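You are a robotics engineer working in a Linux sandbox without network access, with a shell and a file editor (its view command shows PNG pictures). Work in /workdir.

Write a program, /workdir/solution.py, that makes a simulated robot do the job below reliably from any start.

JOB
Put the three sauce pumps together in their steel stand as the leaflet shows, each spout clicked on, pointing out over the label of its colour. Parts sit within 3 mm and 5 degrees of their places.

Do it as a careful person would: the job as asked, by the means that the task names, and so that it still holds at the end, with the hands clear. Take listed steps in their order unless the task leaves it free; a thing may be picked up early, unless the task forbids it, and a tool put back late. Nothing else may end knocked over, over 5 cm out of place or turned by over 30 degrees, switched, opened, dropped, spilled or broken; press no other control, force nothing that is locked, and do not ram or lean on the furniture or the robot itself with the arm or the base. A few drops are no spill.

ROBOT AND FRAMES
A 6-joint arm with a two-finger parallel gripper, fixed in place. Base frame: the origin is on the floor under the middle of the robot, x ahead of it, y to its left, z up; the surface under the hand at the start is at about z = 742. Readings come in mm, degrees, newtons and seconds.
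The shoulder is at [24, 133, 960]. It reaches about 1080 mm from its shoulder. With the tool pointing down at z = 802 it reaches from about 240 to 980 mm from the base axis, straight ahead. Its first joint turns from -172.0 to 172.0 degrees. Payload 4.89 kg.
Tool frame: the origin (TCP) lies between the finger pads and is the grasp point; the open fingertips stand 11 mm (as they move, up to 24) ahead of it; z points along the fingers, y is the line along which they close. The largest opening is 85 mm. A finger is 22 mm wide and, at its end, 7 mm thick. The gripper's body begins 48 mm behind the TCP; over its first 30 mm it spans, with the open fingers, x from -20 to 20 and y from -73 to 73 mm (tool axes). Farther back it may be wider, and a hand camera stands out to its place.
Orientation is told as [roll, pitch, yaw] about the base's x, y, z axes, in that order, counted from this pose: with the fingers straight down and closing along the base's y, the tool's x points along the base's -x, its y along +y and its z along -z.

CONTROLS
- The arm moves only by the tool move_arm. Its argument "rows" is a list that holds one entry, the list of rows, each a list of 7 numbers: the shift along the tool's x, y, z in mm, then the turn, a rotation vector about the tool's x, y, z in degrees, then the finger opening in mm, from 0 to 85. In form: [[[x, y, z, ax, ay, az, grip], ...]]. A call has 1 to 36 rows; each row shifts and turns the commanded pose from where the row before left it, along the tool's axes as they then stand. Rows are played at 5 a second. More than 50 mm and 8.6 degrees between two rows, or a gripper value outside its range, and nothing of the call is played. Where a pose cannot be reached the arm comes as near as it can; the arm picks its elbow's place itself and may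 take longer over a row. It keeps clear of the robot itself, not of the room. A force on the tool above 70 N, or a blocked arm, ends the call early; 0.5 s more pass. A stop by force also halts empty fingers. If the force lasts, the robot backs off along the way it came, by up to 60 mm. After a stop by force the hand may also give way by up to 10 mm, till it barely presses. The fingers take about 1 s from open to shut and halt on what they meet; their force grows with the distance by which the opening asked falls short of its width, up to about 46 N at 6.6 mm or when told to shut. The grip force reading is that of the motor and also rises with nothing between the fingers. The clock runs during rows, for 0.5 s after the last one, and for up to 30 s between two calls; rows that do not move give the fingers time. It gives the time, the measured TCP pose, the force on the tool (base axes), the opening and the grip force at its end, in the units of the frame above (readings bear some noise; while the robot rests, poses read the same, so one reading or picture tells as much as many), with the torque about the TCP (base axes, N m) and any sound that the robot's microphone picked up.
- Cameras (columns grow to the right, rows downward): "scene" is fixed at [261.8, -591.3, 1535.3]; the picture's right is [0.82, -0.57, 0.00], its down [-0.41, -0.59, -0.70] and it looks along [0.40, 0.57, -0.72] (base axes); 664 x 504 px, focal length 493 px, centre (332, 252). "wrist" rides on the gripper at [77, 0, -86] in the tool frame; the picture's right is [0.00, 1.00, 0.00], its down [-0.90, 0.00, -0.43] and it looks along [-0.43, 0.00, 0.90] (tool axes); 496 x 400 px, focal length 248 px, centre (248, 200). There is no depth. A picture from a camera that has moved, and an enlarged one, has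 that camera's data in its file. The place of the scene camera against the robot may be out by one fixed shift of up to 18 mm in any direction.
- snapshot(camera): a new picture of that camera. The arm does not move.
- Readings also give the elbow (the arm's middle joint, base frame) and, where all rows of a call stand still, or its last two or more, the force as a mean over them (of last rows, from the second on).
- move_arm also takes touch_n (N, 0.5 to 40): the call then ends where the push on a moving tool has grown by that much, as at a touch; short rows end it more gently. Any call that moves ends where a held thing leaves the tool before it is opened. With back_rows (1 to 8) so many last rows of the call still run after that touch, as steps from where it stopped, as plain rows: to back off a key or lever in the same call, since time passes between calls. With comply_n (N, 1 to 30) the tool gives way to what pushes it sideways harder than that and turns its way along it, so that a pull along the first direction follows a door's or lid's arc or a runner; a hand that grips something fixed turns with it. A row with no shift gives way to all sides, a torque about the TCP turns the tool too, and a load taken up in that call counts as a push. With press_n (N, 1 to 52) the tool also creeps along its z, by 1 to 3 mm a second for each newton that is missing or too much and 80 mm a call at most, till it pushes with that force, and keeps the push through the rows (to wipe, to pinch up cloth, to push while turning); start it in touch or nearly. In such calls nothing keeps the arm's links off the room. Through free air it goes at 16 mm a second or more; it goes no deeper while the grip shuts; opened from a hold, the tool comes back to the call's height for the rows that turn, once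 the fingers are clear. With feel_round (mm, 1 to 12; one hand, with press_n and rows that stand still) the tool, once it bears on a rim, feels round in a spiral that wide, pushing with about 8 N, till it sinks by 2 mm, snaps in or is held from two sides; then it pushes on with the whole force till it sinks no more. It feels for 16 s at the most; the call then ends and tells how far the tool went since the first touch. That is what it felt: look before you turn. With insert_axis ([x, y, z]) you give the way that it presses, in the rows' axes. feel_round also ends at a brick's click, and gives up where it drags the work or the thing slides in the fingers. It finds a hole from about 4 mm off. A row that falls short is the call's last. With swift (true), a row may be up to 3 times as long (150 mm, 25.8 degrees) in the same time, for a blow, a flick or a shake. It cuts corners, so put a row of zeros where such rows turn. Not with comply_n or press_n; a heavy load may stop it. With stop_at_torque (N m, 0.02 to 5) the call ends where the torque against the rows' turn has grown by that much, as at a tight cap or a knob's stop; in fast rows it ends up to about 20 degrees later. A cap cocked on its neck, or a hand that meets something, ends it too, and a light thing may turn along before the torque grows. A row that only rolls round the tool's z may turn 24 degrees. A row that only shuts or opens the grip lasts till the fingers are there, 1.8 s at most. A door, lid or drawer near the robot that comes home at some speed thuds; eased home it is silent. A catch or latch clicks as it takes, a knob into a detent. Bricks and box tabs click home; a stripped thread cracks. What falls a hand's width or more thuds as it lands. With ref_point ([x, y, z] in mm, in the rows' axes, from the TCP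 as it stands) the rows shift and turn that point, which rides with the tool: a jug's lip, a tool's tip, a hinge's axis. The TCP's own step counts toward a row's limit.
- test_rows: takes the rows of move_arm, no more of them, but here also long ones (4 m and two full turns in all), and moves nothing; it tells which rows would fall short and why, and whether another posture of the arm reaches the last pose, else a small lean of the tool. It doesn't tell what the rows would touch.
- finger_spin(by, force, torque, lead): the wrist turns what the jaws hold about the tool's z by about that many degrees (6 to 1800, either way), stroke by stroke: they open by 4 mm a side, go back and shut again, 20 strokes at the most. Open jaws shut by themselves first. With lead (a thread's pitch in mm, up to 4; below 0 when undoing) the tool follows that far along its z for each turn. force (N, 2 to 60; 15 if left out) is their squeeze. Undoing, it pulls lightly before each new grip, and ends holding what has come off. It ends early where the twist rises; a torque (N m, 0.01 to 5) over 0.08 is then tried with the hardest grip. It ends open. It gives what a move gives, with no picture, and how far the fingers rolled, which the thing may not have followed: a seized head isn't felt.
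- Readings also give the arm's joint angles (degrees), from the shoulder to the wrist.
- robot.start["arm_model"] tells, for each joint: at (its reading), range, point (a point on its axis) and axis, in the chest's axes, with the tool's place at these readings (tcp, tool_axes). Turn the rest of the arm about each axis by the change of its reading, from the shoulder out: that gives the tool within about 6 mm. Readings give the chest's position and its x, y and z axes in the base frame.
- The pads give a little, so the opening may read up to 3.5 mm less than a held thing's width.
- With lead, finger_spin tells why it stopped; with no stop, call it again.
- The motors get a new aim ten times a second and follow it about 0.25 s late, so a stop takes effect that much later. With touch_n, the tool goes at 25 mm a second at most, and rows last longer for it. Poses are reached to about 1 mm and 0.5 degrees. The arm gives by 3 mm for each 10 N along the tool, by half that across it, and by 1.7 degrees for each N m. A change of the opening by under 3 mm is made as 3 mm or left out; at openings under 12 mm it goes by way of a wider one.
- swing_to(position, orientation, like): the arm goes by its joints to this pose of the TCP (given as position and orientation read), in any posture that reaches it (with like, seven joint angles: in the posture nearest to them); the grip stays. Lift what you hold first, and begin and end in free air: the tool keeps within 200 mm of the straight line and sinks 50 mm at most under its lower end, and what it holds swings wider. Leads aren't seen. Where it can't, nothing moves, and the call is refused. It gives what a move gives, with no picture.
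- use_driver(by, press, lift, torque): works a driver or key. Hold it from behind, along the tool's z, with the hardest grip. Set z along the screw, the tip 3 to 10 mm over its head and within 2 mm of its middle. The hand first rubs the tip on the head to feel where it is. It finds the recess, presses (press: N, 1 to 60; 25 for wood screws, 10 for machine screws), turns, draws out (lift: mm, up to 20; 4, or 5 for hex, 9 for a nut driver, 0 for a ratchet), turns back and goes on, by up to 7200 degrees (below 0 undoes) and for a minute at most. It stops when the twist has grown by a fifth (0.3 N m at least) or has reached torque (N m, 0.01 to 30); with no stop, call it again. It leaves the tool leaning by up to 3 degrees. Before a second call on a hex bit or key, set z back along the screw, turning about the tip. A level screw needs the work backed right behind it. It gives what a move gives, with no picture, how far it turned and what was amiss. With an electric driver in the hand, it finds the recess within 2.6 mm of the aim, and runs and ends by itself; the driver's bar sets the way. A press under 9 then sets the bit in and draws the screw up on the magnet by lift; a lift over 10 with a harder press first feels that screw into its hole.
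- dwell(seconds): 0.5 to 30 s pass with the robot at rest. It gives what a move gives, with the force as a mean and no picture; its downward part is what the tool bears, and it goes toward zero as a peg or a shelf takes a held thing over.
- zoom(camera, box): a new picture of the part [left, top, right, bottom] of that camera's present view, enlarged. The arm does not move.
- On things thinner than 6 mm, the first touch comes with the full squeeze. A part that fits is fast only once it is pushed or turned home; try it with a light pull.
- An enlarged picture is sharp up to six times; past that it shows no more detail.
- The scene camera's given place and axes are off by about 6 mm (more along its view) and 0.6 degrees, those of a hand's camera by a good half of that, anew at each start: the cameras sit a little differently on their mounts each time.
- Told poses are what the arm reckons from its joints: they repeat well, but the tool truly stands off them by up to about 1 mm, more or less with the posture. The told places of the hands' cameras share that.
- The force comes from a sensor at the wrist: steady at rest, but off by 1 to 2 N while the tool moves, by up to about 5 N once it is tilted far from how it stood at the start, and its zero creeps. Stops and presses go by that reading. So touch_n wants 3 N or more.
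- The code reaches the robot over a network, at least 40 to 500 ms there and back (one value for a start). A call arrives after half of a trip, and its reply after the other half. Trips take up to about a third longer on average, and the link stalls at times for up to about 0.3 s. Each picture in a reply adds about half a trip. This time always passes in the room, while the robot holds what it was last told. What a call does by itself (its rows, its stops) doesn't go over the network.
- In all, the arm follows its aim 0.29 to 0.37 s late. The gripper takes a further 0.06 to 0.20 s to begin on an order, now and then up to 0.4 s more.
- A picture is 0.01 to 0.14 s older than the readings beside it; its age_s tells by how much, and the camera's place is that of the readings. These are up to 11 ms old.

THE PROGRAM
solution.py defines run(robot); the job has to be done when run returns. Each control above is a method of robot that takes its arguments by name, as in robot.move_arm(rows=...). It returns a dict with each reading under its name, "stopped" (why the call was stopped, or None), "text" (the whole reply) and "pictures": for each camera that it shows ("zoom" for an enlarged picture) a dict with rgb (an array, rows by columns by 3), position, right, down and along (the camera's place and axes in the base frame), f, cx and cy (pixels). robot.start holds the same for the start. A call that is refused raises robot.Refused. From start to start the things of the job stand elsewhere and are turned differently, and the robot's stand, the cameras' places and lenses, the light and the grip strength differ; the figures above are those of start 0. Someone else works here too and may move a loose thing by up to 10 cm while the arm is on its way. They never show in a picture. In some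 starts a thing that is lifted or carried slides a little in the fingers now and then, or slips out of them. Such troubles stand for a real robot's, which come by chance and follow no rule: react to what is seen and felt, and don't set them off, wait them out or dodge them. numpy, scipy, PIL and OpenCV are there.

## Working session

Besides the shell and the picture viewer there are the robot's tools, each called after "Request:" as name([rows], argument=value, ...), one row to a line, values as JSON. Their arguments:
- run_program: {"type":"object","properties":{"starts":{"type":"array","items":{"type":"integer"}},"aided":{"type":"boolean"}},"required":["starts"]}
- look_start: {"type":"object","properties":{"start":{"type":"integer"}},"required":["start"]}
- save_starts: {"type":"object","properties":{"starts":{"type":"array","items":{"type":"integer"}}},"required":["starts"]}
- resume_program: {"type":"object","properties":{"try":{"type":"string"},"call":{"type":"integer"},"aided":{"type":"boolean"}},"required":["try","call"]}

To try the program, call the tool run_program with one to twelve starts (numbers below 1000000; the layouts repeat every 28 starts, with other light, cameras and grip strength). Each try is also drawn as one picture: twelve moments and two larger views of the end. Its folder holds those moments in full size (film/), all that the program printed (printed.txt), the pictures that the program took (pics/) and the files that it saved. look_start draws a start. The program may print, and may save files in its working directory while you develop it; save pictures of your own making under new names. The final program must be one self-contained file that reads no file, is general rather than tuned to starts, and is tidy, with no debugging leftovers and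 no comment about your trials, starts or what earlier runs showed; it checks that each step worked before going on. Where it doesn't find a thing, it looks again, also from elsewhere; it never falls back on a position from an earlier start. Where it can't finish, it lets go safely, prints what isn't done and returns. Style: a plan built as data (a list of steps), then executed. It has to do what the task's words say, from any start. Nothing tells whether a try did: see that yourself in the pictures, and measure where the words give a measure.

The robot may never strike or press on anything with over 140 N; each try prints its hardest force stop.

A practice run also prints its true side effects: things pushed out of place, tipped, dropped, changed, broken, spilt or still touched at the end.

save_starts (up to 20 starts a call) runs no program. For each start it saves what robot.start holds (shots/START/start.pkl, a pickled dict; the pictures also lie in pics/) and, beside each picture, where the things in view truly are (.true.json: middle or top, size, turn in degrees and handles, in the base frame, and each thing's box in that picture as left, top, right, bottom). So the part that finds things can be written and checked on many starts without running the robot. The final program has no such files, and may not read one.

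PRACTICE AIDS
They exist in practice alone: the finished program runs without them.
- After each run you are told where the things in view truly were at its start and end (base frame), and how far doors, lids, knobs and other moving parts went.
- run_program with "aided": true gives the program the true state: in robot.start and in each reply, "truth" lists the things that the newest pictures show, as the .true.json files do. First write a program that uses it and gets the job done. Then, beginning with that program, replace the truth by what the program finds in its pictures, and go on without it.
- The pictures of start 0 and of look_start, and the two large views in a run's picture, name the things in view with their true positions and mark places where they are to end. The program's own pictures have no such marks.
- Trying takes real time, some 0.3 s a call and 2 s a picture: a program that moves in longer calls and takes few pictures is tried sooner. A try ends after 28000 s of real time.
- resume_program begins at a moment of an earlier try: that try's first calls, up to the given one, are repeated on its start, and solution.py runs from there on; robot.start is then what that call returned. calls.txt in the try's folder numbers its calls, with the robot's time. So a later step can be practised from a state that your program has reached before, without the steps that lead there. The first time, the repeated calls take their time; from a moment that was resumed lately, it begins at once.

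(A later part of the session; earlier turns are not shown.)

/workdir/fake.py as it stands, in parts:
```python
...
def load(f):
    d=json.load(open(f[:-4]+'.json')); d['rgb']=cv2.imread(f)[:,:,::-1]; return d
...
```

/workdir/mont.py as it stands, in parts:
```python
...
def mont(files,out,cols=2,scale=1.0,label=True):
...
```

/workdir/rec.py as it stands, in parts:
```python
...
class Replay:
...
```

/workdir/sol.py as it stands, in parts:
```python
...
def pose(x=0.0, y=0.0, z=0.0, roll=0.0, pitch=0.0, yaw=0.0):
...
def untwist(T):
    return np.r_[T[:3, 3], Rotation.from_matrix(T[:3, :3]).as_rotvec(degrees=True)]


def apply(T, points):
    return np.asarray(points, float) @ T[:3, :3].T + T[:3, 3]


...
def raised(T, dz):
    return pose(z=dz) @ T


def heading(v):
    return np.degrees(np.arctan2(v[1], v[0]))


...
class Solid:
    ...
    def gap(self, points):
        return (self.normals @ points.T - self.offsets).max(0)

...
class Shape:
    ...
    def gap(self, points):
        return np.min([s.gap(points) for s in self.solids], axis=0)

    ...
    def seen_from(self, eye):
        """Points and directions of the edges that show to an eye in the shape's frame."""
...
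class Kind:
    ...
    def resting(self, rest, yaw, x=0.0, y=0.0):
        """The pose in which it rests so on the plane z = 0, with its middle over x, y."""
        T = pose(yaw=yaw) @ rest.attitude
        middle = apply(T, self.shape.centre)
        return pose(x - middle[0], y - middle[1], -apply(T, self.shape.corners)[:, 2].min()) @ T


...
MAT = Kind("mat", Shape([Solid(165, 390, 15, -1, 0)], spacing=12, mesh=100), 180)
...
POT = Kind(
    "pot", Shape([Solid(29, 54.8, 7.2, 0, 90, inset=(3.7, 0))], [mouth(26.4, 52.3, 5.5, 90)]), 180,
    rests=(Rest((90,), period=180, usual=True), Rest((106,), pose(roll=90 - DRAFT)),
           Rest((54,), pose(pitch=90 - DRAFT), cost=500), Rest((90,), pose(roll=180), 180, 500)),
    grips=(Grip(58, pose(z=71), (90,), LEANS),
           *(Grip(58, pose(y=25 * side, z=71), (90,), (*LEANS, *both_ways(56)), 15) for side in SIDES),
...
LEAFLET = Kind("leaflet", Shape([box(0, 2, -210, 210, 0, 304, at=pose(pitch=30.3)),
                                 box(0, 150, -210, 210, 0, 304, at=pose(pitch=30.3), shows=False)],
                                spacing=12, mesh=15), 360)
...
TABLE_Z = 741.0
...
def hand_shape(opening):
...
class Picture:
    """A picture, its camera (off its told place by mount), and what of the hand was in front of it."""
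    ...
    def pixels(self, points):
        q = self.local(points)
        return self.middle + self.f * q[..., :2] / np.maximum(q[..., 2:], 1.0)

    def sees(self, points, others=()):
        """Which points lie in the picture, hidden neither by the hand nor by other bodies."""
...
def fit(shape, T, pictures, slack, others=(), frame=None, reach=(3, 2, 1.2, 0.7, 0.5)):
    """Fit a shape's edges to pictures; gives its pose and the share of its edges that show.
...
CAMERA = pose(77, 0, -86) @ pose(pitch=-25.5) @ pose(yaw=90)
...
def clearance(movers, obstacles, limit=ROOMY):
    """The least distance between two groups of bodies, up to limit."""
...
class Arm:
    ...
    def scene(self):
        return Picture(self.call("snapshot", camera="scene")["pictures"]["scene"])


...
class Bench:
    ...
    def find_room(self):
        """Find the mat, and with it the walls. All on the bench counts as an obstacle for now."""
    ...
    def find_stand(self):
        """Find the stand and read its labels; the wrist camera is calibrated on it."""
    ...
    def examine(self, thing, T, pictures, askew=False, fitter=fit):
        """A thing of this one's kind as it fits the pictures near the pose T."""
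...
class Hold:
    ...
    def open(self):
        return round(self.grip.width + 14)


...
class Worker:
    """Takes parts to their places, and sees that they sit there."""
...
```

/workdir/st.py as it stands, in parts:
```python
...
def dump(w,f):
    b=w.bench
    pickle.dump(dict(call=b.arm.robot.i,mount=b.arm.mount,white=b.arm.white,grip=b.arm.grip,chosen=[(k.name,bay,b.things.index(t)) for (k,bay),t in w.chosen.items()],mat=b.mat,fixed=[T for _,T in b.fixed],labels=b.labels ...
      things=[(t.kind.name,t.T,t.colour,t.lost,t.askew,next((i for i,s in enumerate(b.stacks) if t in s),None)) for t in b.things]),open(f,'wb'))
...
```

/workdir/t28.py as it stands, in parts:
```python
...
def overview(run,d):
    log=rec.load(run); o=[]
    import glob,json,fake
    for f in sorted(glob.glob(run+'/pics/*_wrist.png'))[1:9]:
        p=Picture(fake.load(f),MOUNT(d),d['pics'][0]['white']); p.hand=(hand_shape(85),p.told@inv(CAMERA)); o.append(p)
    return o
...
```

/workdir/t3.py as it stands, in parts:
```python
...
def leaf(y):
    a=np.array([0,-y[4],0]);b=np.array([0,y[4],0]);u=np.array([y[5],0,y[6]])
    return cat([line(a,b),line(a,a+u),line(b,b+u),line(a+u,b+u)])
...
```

```bash
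cd /workdir; head -45 runs/048_start133/out.txt | cut -c1-420
```

```text
   stand 0.41 0.78 4 [-0.6  6.4  2.2  0.1  0.   0. ]
   parts [('stand', 0.41), ('drainer', 0.67), ('pot', 0.59), ('pot', 0.58), ('pot', 0.0), ('lid', 0.7), ('lid', 0.66), ('lid', 0.56), ('barrel', 0.61), ('barrel', 0.58), ('barrel', 0.56), ('plunger', 0.43), ('plunger', 0.41), ('plunger', 0.34), ('red spout', 0.61), ('brown spout', 0.58), ('yellow spout', 0.64)]
   parts [('stand', 0.41), ('drainer', 0.67), ('pot', 0.59), ('pot', 0.58), ('pot', 0.0), ('lid', 0.7), ('lid', 0.66), ('lid', 0.56), ('barrel', 0.61), ('barrel', 0.58), ('barrel', 0.56), ('plunger', 0.43), ('plunger', 0.41), ('plunger', 0.34), ('red spout', 0.61), ('brown spout', 0.58), ('yellow spout', 0.64)]
   parts [('stand', 0.41), ('drainer', 0.67), ('pot', 0.59), ('pot', 0.58), ('pot', 0.0), ('lid', 0.7), ('lid', 0.66), ('lid', 0.56), ('barrel', 0.61), ('barrel', 0.58), ('barrel', 0.56), ('plunger', 0.43), ('plunger', 0.41), ('plunger', 0.34), ('red spout', 0.61), ('brown spout', 0.58), ('yellow spout', 0.64)]
   look pot 0.84 [-1.3 -1.5 -0.1 -0.7 -0.  -0.1]
   pot [779. 424. 786.] lean 1
   round 0.79 [-0.  -0.  -0.1 -0.1 -0.   0.1]   grip 57.6 [ 0.  -0.4 -0.3  0.2 -0.2 -0.2] [ 0.4 -0.4  0.5]
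   hand 0.67 [-0.3 -0.5  0.4 -0.   0.2 -0.2]
   support stand 0.76 [-0.  -0.4  0. ]; off 0.6
   lower -0.1 [ 0.3 -0.4  0.2] [1.6 0.7]
   centre [-1.6 -0.7] 0.1 [ 0.3 -0.4  0.2]   centre [-1.   0.1] 0.1 [0.2 0.2 0.2]   centre [0.2 0.1] 0.1 [0.5 0.  0.6]
   sits pot 0.88 [ 0.2 -1.  -0. ] [-0.2  0.1 -0.3]
   look pot 0.9 [ 1.  -0.5  0.  -0.3 -0.2 -0.9]
   pot [788. 155. 786.] lean 0
   round 0.76 [ 0.3  0.3 -0.1  0.1 -0.1  0. ]   grip 57.6 [ 0.3 -0.1 -0.9 -0.2 -0.4  0. ] [ 0.4 -0.6  0.3]
   hand 0.69 [ 0.1 -0.3 -0.1  0.  -0.3 -0.1]
   support stand 0.75 [-0.1  0.4  0. ]; off 1.5
   lower 0.2 [ 0.5 -0.5 -0.1] [-0.5 -1. ]
   centre [0.5 1. ] 0.2 [ 0.5 -0.5 -0.1]   centre [-0.3  0. ] 0.2 [-0.1 -0.2  0.3]
   sits pot 0.89 [-0.  -0.1  0.2] [-0.1  0.1 -0.3]
SEARCH pot [502.  58. 797.] 0.49 (array([494.,  29., 794.]), 75, 0.42, True)
SEARCH pot [ 706. -525.  786.] 0.43 (array([ 682., -488.,  771.]), 75, 0.51, True)
SEARCH pot [ 748. -464.  768.] 0.41 (array([ 709., -446.,  794.]), 89, 0.44, False)
   look pot 0.78 [ 27.5   4.3  14.6   0.  -17.9   0.1]
DRAGGED -5.8 [ 553. -497.  788.] -120 [ 0.8 -0.4 -0.1] None
SEARCH pot [ 722. -463.  775.] 0.45 (array([ 682., -446.,  794.]), 90, 0.51, False)
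   look pot 0.21 [-9.1  1.1  0.2  1.4  0.1  0. ]
MOVED pot 0.21
SEARCH pot [ 732. -442.  785.] 0.45 (array([ 724., -445.,  768.]), 90, 0.41, False)
SEARCH pot [ 885. -226.  785.] 0.44 (array([ 932., -198.,  794.]), 89, 0.42, False)
SEARCH pot [ 708. -343.  795.] 0.43 (array([ 700., -340.,  865.]), 88, 0.46, True)
DRAGGED 23.9 [ 932. -218.  794.] 62 [-1.7 -0.4 -0.7] stopped in row 3: the force on the tool changed by as much as was asked; the commanded pose now lies on the row's line, as far along as the tool got
SEARCH pot [847.   6. 788.] 0.73 (array([847.,   5., 783.]), 75, 0.46, True)
SEARCH pot [836. -74. 807.] 0.49 (array([ 829., -106.,  789.]), 79, 0.52, True)
SEARCH pot [ 970. -196.  786.] 0.4 (array([ 928., -181.,  794.]), 89, 0.37, False)
DRAGGED -5.3 [ 809. -126.  789.] -60 [ 0.5 -0.6  0.3] None
SEARCH pot [ 733. -316.  792.] 0.52 (array([ 732., -273.,  787.]), 93, 0.43, True)
SEARCH pot [ 686. -131.  814.] 0.47 (array([ 664., -124.,  798.]), 93, 0.48, True)
SEARCH pot [ 967. -196.  794.] 0.35 (array([ 966., -196.,  794.]), 89, 0.42, False)
DRAGGED -5.5 [ 619. -144.  798.] 120 [-0.1 -0.2  0.5] None
SEARCH pot [554.  21. 768.] 0.56 (array([591.,  31., 778.]), 105, 0.45, True)
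SEARCH pot [555. -42. 768.] 0.35 (array([527., -71., 786.]), 179, 0.31, False)
SEARCH pot [ 664. -131.  791.] 0.47 (array([657., -99., 797.]), 97, 0.46, True)
DRAGGED -6.0 [ 612. -119.  797.] -150 [ 0.2 -0.4  0.5] None
SEARCH pot [ 509. -239.  768.] 0.56 (array([ 486., -197.,  788.]), 113, 0.3, True)
```

View /workdir/runs/048_start133/film/00_0s.png

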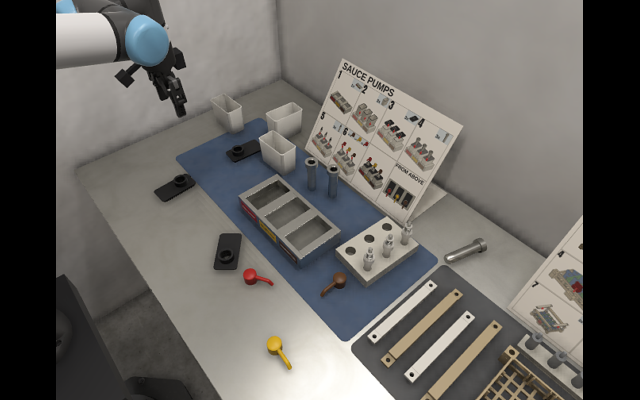

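```bash
cd /workdir; cat > t35.py <<'E'
import sys,sol,rec,pickle,numpy as np
from sol import *
r=rec.Replay(sys.argv[1]); w=Worker(r); b=w.bench
b.find_room(); print('mat0',np.round(b.mat[:3,3]),heading(b.mat[:,0]))
b.find_stand(); print('mat',np.round(b.mat[:3,3]),heading(b.mat[:,0]))
L=b.fixed[1][1]; print('leaflet in mat',np.round((inv(b.mat)@L)[:3,3],1), np.round(apply(L,LEAFLET.shape.centre)))
for y in range(-120,61,30):
    T,s=fit(LEAFLET.shape, b.mat @ pose(174, y), b.overview[:8], [0.1, 30, 0.1, 0.01, 0.01, 0.05], reach=(16, 10, 6, 4)); print(y,round((inv(b.mat)@T)[1,3]),round(s,2),end=' | ')
T=raised(POT.resting(POT.rests[0],-92,896,265),TABLE_Z); c=apply(T,POT.shape.centre)
print('\npot in mat',apply(inv(b.mat),c),[round(s.gap(apply(inv(at),[c]))[0]) for s,at in b.fixed[:2]],clearance([(POT.shape,T)],b.fixed[:2],50))
print(b.examine(b.loose[0],T,b.overview).score, fit(POT.shape,T,b.overview,[4,4,.15,.5,.5,6])[1])
E
python t35.py runs/048_start133; grep -h "SEARCH pot" runs/0[23]*/out.txt runs/04[0-7]*/out.txt | grep -o "array.*" | awk '{print}' | sed 's/array//' | sort -t, -k5 | cut -c1-60 | awk 'NR%2' | head -70 | paste - - - 
```

```text
mat0 [730.   0. 741.] -0.021111527932082617
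   stand 0.41 0.78 4 [-0.6  6.4  2.2  0.1  0.   0. ]
mat [714.   5. 741.] -0.16983681011974006
leaflet in mat [174.   59.3   0. ] [1030.   63.  834.]
-120 -125 0.09 | -90 -91 0.06 | -60 -56 0.33 | -30 -35 0.07 | 0 1 0.07 | 30 27 0.07 | 60 55 0.27 | 
pot in mat [181.09152165 260.83641719  45.        ] [187, 17] -35.93023398570625
0.5382083198502182 0.5309283955111442
([ 476., -196.,  768.]), 88, 0.61, False)	([779., 125., 768.]), 88, 0.71, False)	([ 515., -182.,  768.]), 89, 0.73, False)
([618., 226., 792.]), 15, 0.74, True)	([675., 116., 768.]), 87, 0.77, False)	([748., 403., 786.]), 1, 0.83, False)
```

```bash
cd /workdir; cat > t36.py <<'E'
import sys,sol,rec,pickle,glob,io,contextlib,numpy as np
from sol import *
out={}
for run in sorted(glob.glob('runs/044_*')+glob.glob('runs/048_*')+glob.glob('runs/038_*')):
    r=rec.Replay(run); w=Worker(r); b=w.bench
    with contextlib.redirect_stdout(io.StringIO()): b.find_room(); m0=b.mat; b.find_stand()
    out[run]=dict(n=r.i,m0=m0,mat=b.mat,L=b.fixed[1][1],mount=w.arm.mount,white=w.arm.white)
    print(run[5:],np.round(untwist(inv(m0)@b.mat)[[0,1,5]],1),np.round((inv(b.mat)@b.fixed[1][1])[1,3]),np.round(untwist(w.arm.mount)[:3]),flush=True)
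    pickle.dump(out,open('tmp/leaf.pkl','wb'))
E
timeout 570 python t36.py; grep -l leaflet shots/*/pics/*.true.json | wc -l
```

```text
038_start104 [ 2.6 16.   0.7] -33.0 [ 0. -1. -9.]
038_start105 [20.4 -6.9 -0.5] -53.0 [ 0. -1.  1.]
038_start106 [   6.9 -123.5    0.4] -28.0 [-0.  4. -0.]
038_start107 [  5.  -35.1  -0.4] -84.0 [ 1. -0.  1.]
044_start116 [-2.2  1.1  0.5] -67.0 [-0.  0. -3.]
044_start117 [-2.5 13.3  0.1] -51.0 [ 1. -1.  1.]
044_start118 [-0.1  3.3 -0.4] -61.0 [1. 3. 1.]
044_start119 [-0.5 -8.5  0.5] -60.0 [-4. -1. -8.]
044_start120 [ 1.6 14.5 -0.9] -25.0 [-1.  1. -6.]
044_start121 [-2.4  3.7  0.2] 2.0 [-1.  1.  0.]
044_start122 [-16.3  27.4   1.3] -31.0 [-3.  1.  3.]
044_start123 [ -2.5 -13.    0.1] -60.0 [ 1. -1.  3.]
044_start124 [-13.1  13.4   0.3] -37.0 [ 1.  1. -2.]
044_start125 [19.  -3.  -0.9] 61.0 [ 1.  1. -9.]
048_start126 [4.4 6.4 0.2] -59.0 [-0.  3. -1.]
048_start127 [-13.7   5.6   0.1] -84.0 [-0. -1.  6.]
048_start128 [11.1  1.6  0.2] -55.0 [-1.  1.  2.]
048_start129 [-9.   4.7  0.4] 58.0 [ 1. -1. -4.]
048_start130 [ -3.3 -23.8  -0.4] -61.0 [4. 1. 2.]
048_start131 [2.3 5.  0.5] 0.0 [-3.  4. -3.]
048_start132 [16.3  6.2  0.3] -53.0 [-2.  4.  3.]
048_start133 [-16.2   4.5  -0.1] 59.0 [-1.  6.  2.]
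048_start134 [-15.5   6.5  -0.7] -26.0 [-0.  1. -2.]
048_start135 [-32.7 -14.7  -1.7] -71.0 [ 2.  4. -5.]
048_start136 [ 4.8  3.4 -0.2] 56.0 [ 0. -0. -4.]
048_start137 [ -2.7 -25.6   0.7] -36.0 [ 2.  2. -6.]
0
```

```bash
cd /workdir; cat > lf.py <<'E'
import sol,rec,pickle,numpy as np,cv2
from sol import *
D=pickle.load(open('tmp/leaf.pkl','rb'))
def get(run):
    d=D[run]; log=rec.load(run); P=[]; scene=None; op=85
    for n,k,r in log[1:d['n']+1]:
        if n=='snapshot':
            if 'scene' in r['pictures']: scene=scene or Picture(r['pictures']['scene'])
            else:
                p=Picture(r['pictures']['wrist'],d['mount'],d['white']); p.hand=(hand_shape(85),p.told@inv(CAMERA)); p.rgb=r['pictures']['wrist']['rgb']; P.append(p)
    scene.rgb=log[1][2]['pictures']['scene']['rgb']
    return d,scene,P
def draw(p,bodies):
    im=np.ascontiguousarray(p.rgb[:,:,::-1])
    for (shape,T),c in zip(bodies,[(0,255,0),(0,0,255),(255,255,0),(255,0,255)]):
        pts=apply(T,shape.seen_from(apply(inv(T),p.T[:3,3]))[0]); pts=pts[p.sees(pts)]
        for u,v in p.pixels(pts): cv2.circle(im,(int(round(u)),int(round(v))),1,c,-1)
    return im
E
cat > t37.py <<'E'
from lf import *; import mont,sys
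d,s,P=get('runs/'+sys.argv[1])
mont.mont([draw(p,[(MAT.shape,d['mat']),(LEAFLET.shape,d['L'])]) for p in [P[i] for i in(1,2,4,5,6,7)]],'tmp/m.png',3,0.9)
E
python t37.py 048_start133
```

```text
(no output)
```

View /workdir/tmp/m.png

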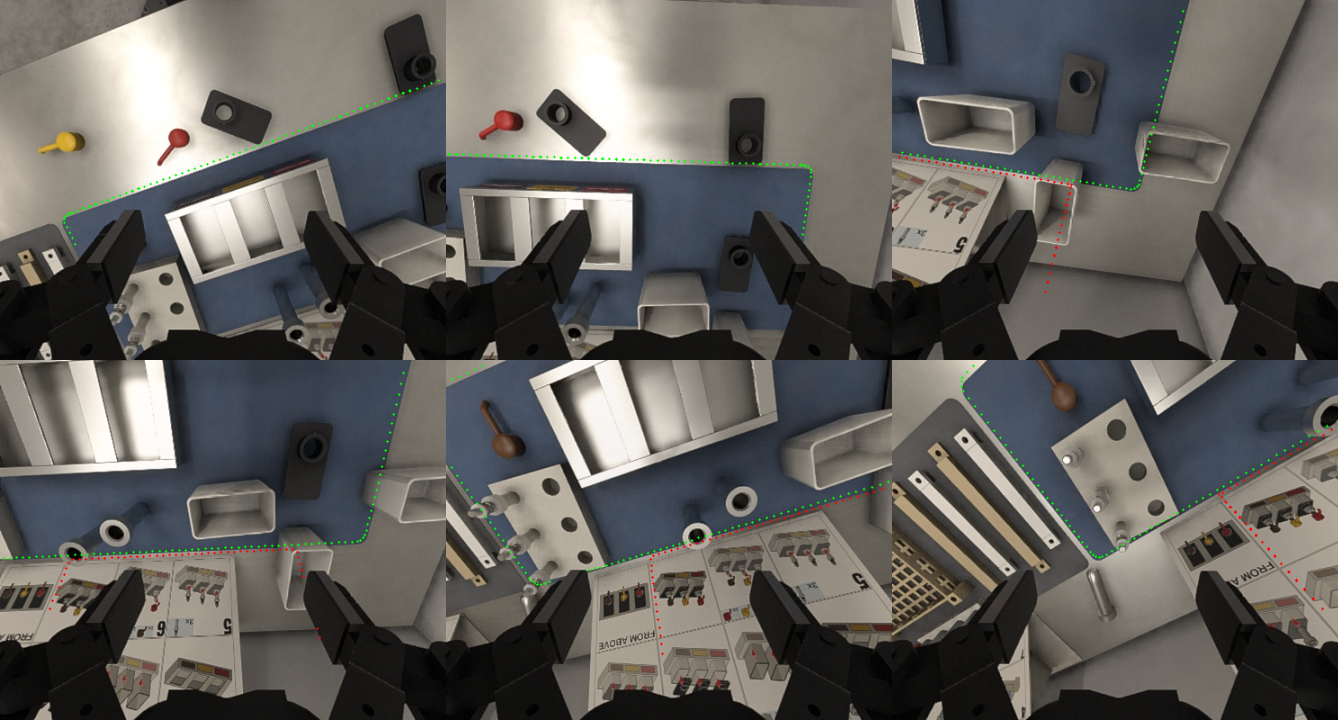

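```bash
cd /workdir; cat > t38.py <<'E'
from lf import *
def profile(P,mat):
    ys=np.arange(-450,451,3.0); vs=np.arange(15,290,3.0)
    Y,V=np.meshgrid(ys,vs); pts=apply(mat@pose(178,pitch=30.3),np.c_[0*Y.ravel(),Y.ravel(),V.ravel()])
    tot=np.zeros(len(pts)); n=np.zeros(len(pts))
    for p in P:
        s=p.sees(pts); uv=np.round(p.pixels(pts[s])).astype(int)
        e=norm(np.dstack(p.slopes),axis=2)>6*p.noise
        tot[s]+=e[uv[:,1],uv[:,0]]; n[s]+=1
    return ys,tot.reshape(Y.shape).sum(0)/np.maximum(n.reshape(Y.shape).sum(0),1)
for run in D:
    d,s,P=get(run)
    mat=fit(MAT.shape,d['mat'],P,[15,15,0.5,0.1,0.1,2],reach=(10,7,5,3,2))
    ys,e=profile(P,mat[0]); C=np.arange(-200,201,6)
    sc=np.array([e[abs(ys-c)<205].mean()-e[(abs(ys-c)>215)&(abs(ys-c)<270)].mean() for c in C]); c=C[sc.argmax()]
    F=[fit(LEAFLET.shape,mat[0]@pose(178,y),[s],[12,30,12,.01,.01,.5],reach=(20,14,10,6,4)) for y in range(-180,121,30)]
    T,ss=max(F,key=lambda f:f[1]); ysn=(inv(mat[0])@T)[1,3]; s2=max([f[1] for f in F if abs((inv(mat[0])@f[0])[1,3]-ysn)>30])
    W,ws=fit(LEAFLET.shape,mat[0]@pose(178,c),P,[5,15,0.1,.01,.01,.5],reach=(12,8,5,3))
    print(run[8:],'mat',np.round(untwist(inv(d['mat'])@mat[0])[[0,1,5]],1),round(mat[1],2),'old',round((inv(mat[0])@d['L'])[1,3]),'tex',c,round(sc.max(),2),round(sc[abs(C-c)>60].max(),2),'scene',round(ysn),round(ss,2),round(s2,2),'wrist',np.round(untwist(inv(mat[0])@W)[[0,1,5]],1),round(ws,2))
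E
timeout 570 python t38.py
```

```text
_start104 mat [-4.5  0.7  0.1] 0.55 old -34 tex -32 0.29 0.16 scene -50 0.8 0.53 wrist [177.  -31.5  -1.1] 0.48
_start105 mat [1.1 0.9 0. ] 0.74 old -53 tex -50 0.33 0.14 scene 5 0.6 0.24 wrist [175.4 -51.1   0.2] 0.43
_start106 mat [-2.2 -1.2 -0.1] 0.56 old -27 tex -26 0.33 0.1 scene -5 0.75 0.52 wrist [179.  -28.5   0.7] 0.55
_start107 mat [-0.7  1.7  0.2] 0.66 old -86 tex -74 0.33 0.17 scene -59 0.79 0.56 wrist [182.7 -75.5   0.9] 0.52
_start116 mat [-0.9 -0.5 -0.1] 0.58 old -66 tex -68 0.29 0.21 scene -67 0.78 0.54 wrist [182.8 -67.   -0.4] 0.32
_start117 mat [-1.8  0.9  0.1] 0.6 old -52 tex -56 0.29 0.16 scene -64 0.86 0.57 wrist [174.9 -52.7   0. ] 0.37
_start118 mat [1.  0.3 0.1] 0.59 old -62 tex -134 0.22 0.22 scene -76 0.75 0.55 wrist [ 1.746e+02 -1.334e+02 -1.000e-01] 0.38
_start119 mat [-2.3 -4.7 -0.3] 0.63 old -54 tex -62 0.3 0.19 scene -56 0.81 0.55 wrist [176.  -60.9  -0. ] 0.48
_start120 mat [ 2.2  3.  -0.1] 0.7 old -28 tex -32 0.3 0.15 scene -35 0.7 0.4 wrist [177.  -33.3   0.9] 0.39
_start121 mat [-2.9 -2.2 -0.2] 0.45 old 5 tex -26 0.35 0.19 scene -13 0.87 0.52 wrist [174.9 -26.7   0.7] 0.45
_start122 mat [-0.1 -3.9 -0.3] 0.67 old -26 tex -38 0.31 0.16 scene -54 0.53 0.44 wrist [174.4 -38.2   0.5] 0.37
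_start123 mat [-1.3  1.4  0.2] 0.69 old -62 tex -56 0.27 0.19 scene -49 0.85 0.56 wrist [175.3 -60.8   0.7] 0.5
_start124 mat [ 0.1  0.8 -0.1] 0.52 old -37 tex -50 0.37 0.19 scene -46 0.79 0.56 wrist [170.1 -45.3  -0.9] 0.46
_start125 mat [-2.1  0.3  0.2] 0.62 old 60 tex -44 0.37 0.21 scene -24 0.88 0.61 wrist [179.4 -43.   -1. ] 0.56
_start126 mat [ 0.9 -1.1 -0.1] 0.62 old -57 tex -56 0.23 0.12 scene -61 0.9 0.6 wrist [179.1 -58.8  -0.3] 0.51
_start127 mat [-0.9 -2.3 -0.1] 0.58 old -82 tex -68 0.27 0.19 scene -66 0.82 0.52 wrist [176.4 -70.6  -0.7] 0.34
_start128 mat [-2.3 -1.4 -0. ] 0.53 old -53 tex -50 0.28 0.12 scene -49 0.84 0.52 wrist [173.3 -50.7   0.2] 0.54
_start129 mat [-2.5  0.4 -0.2] 0.42 old 58 tex -50 0.34 0.15 scene -59 0.67 0.38 wrist [178.7 -50.2   0.7] 0.42
_start130 mat [-0.6  3.9  0.3] 0.61 old -65 tex -62 0.34 0.14 scene -48 0.85 0.51 wrist [175.3 -61.4   0.2] 0.45
_start131 mat [-0.8 -3.2 -0.3] 0.78 old 4 tex -2 0.24 0.11 scene 3 0.82 0.53 wrist [178.7   2.8  -1.3] 0.47
_start132 mat [ 1.1 -2.1 -0.2] 0.62 old -50 tex -44 0.34 0.15 scene -35 0.79 0.56 wrist [177.9 -41.1  -0.8] 0.42
_start133 mat [ 5.6 -4.5 -0.1] 0.65 old 64 tex -50 0.34 0.18 scene -49 0.88 0.56 wrist [ 1.76e+02 -5.09e+01  1.00e-01] 0.42
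_start134 mat [-1.7  1.2  0. ] 0.56 old -28 tex -26 0.35 0.15 scene -20 0.48 0.36 wrist [179.3 -28.8   0.4] 0.43
_start135 mat [1.4 3.1 0.1] 0.7 old -74 tex -74 0.32 0.16 scene -59 0.46 0.38 wrist [182.6 -75.8   0.9] 0.52
_start136 mat [-2.2  0.4 -0.1] 0.54 old 56 tex -44 0.38 0.2 scene -45 0.77 0.51 wrist [174.7 -47.1   0.7] 0.27
_start137 mat [ 2.  -1.5  0.1] 0.56 old -35 tex -32 0.36 0.19 scene -33 0.62 0.5 wrist [169.4 -31.8   1.3] 0.43
```

```bash
cd /workdir; ls; wc -l src/*.py; cat build.sh; cat t38.py; cat lf.py
```

```text
__pycache__
build.sh
crop.py
dev.py
drops.py
ed.py
fake.py
final.py
flt.sh
hook.py
hook2.py
hook3.py
hook4.py
inject.py
judge.py
lf.py
lg.py
mc.py
mont.py
o1.py
o2.py
opt.py
pics
rec.py
res.py
rp.py
runs
shots
sol.py
solution.py
src
st.py
start0
t1.py
t10.py
t11.py
t12.py
t13.py
t14.py
t15.py
t16.py
t17.py
t18.py
t19.py
t2.py
t20.py
t21.py
t22.py
t23.py
t24.py
t25.py
t26.py
t27.py
t28.py
t29.py
t3.py
t30.py
t31.py
t32.py
t33.py
t34.py
t35.py
t36.py
t37.py
t38.py
t4.py
t5.py
t6.py
t7.py
t8.py
t9.py
tmp
tune.py
vis.py
wrap.py
yawlog.py
   79 src/a_head.py
  357 src/b_shapes.py
  299 src/c_vision.py
  200 src/d_arm.py
  307 src/e_bench.py
  250 src/f_grips.py
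  399 src/g_work.py
   56 src/h_plan.py
 1947 total
cd /workdir; cat src/[a-z]_*.py > sol.py; grep -v '^\s*dbg(' sol.py > final.py; printf '\n\ndbg = print\n' >> sol.py
from lf import *
def profile(P,mat):
    ys=np.arange(-450,451,3.0); vs=np.arange(15,290,3.0)
    Y,V=np.meshgrid(ys,vs); pts=apply(mat@pose(178,pitch=30.3),np.c_[0*Y.ravel(),Y.ravel(),V.ravel()])
    tot=np.zeros(len(pts)); n=np.zeros(len(pts))
    for p in P:
        s=p.sees(pts); uv=np.round(p.pixels(pts[s])).astype(int)
        e=norm(np.dstack(p.slopes),axis=2)>6*p.noise
        tot[s]+=e[uv[:,1],uv[:,0]]; n[s]+=1
    return ys,tot.reshape(Y.shape).sum(0)/np.maximum(n.reshape(Y.shape).sum(0),1)
for run in D:
    d,s,P=get(run)
    mat=fit(MAT.shape,d['mat'],P,[15,15,0.5,0.1,0.1,2],reach=(10,7,5,3,2))
    ys,e=profile(P,mat[0]); C=np.arange(-200,201,6)
    sc=np.array([e[abs(ys-c)<205].mean()-e[(abs(ys-c)>215)&(abs(ys-c)<270)].mean() for c in C]); c=C[sc.argmax()]
    F=[fit(LEAFLET.shape,mat[0]@pose(178,y),[s],[12,30,12,.01,.01,.5],reach=(20,14,10,6,4)) for y in range(-180,121,30)]
    T,ss=max(F,key=lambda f:f[1]); ysn=(inv(mat[0])@T)[1,3]; s2=max([f[1] for f in F if abs((inv(mat[0])@f[0])[1,3]-ysn)>30])
    W,ws=fit(LEAFLET.shape,mat[0]@pose(178,c),P,[5,15,0.1,.01,.01,.5],reach=(12,8,5,3))
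    print(run[8:],'mat',np.round(untwist(inv(d['mat'])@mat[0])[[0,1,5]],1),round(mat[1],2),'old',round((inv(mat[0])@d['L'])[1,3]),'tex',c,round(sc.max(),2),round(sc[abs(C-c)>60].max(),2),'scene',round(ysn),round(ss,2),round(s2,2),'wrist',np.round(untwist(inv(mat[0])@W)[[0,1,5]],1),round(ws,2))
import sol,rec,pickle,numpy as np,cv2
from sol import *
D=pickle.load(open('tmp/leaf.pkl','rb'))
def get(run):
    d=D[run]; log=rec.load(run); P=[]; scene=None; op=85
    for n,k,r in log[1:d['n']+1]:
        if n=='snapshot':
            if 'scene' in r['pictures']: scene=scene or Picture(r['pictures']['scene'])
            else:
                p=Picture(r['pictures']['wrist'],d['mount'],d['white']); p.hand=(hand_shape(85),p.told@inv(CAMERA)); p.rgb=r['pictures']['wrist']['rgb']; P.append(p)
    scene.rgb=log[1][2]['pictures']['scene']['rgb']
    return d,scene,P
def draw(p,bodies):
    im=np.ascontiguousarray(p.rgb[:,:,::-1])
    for (shape,T),c in zip(bodies,[(0,255,0),(0,0,255),(255,255,0),(255,0,255)]):
        pts=apply(T,shape.seen_from(apply(inv(T),p.T[:3,3]))[0]); pts=pts[p.sees(pts)]
        for u,v in p.pixels(pts): cv2.circle(im,(int(round(u)),int(round(v))),1,c,-1)
    return im
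```

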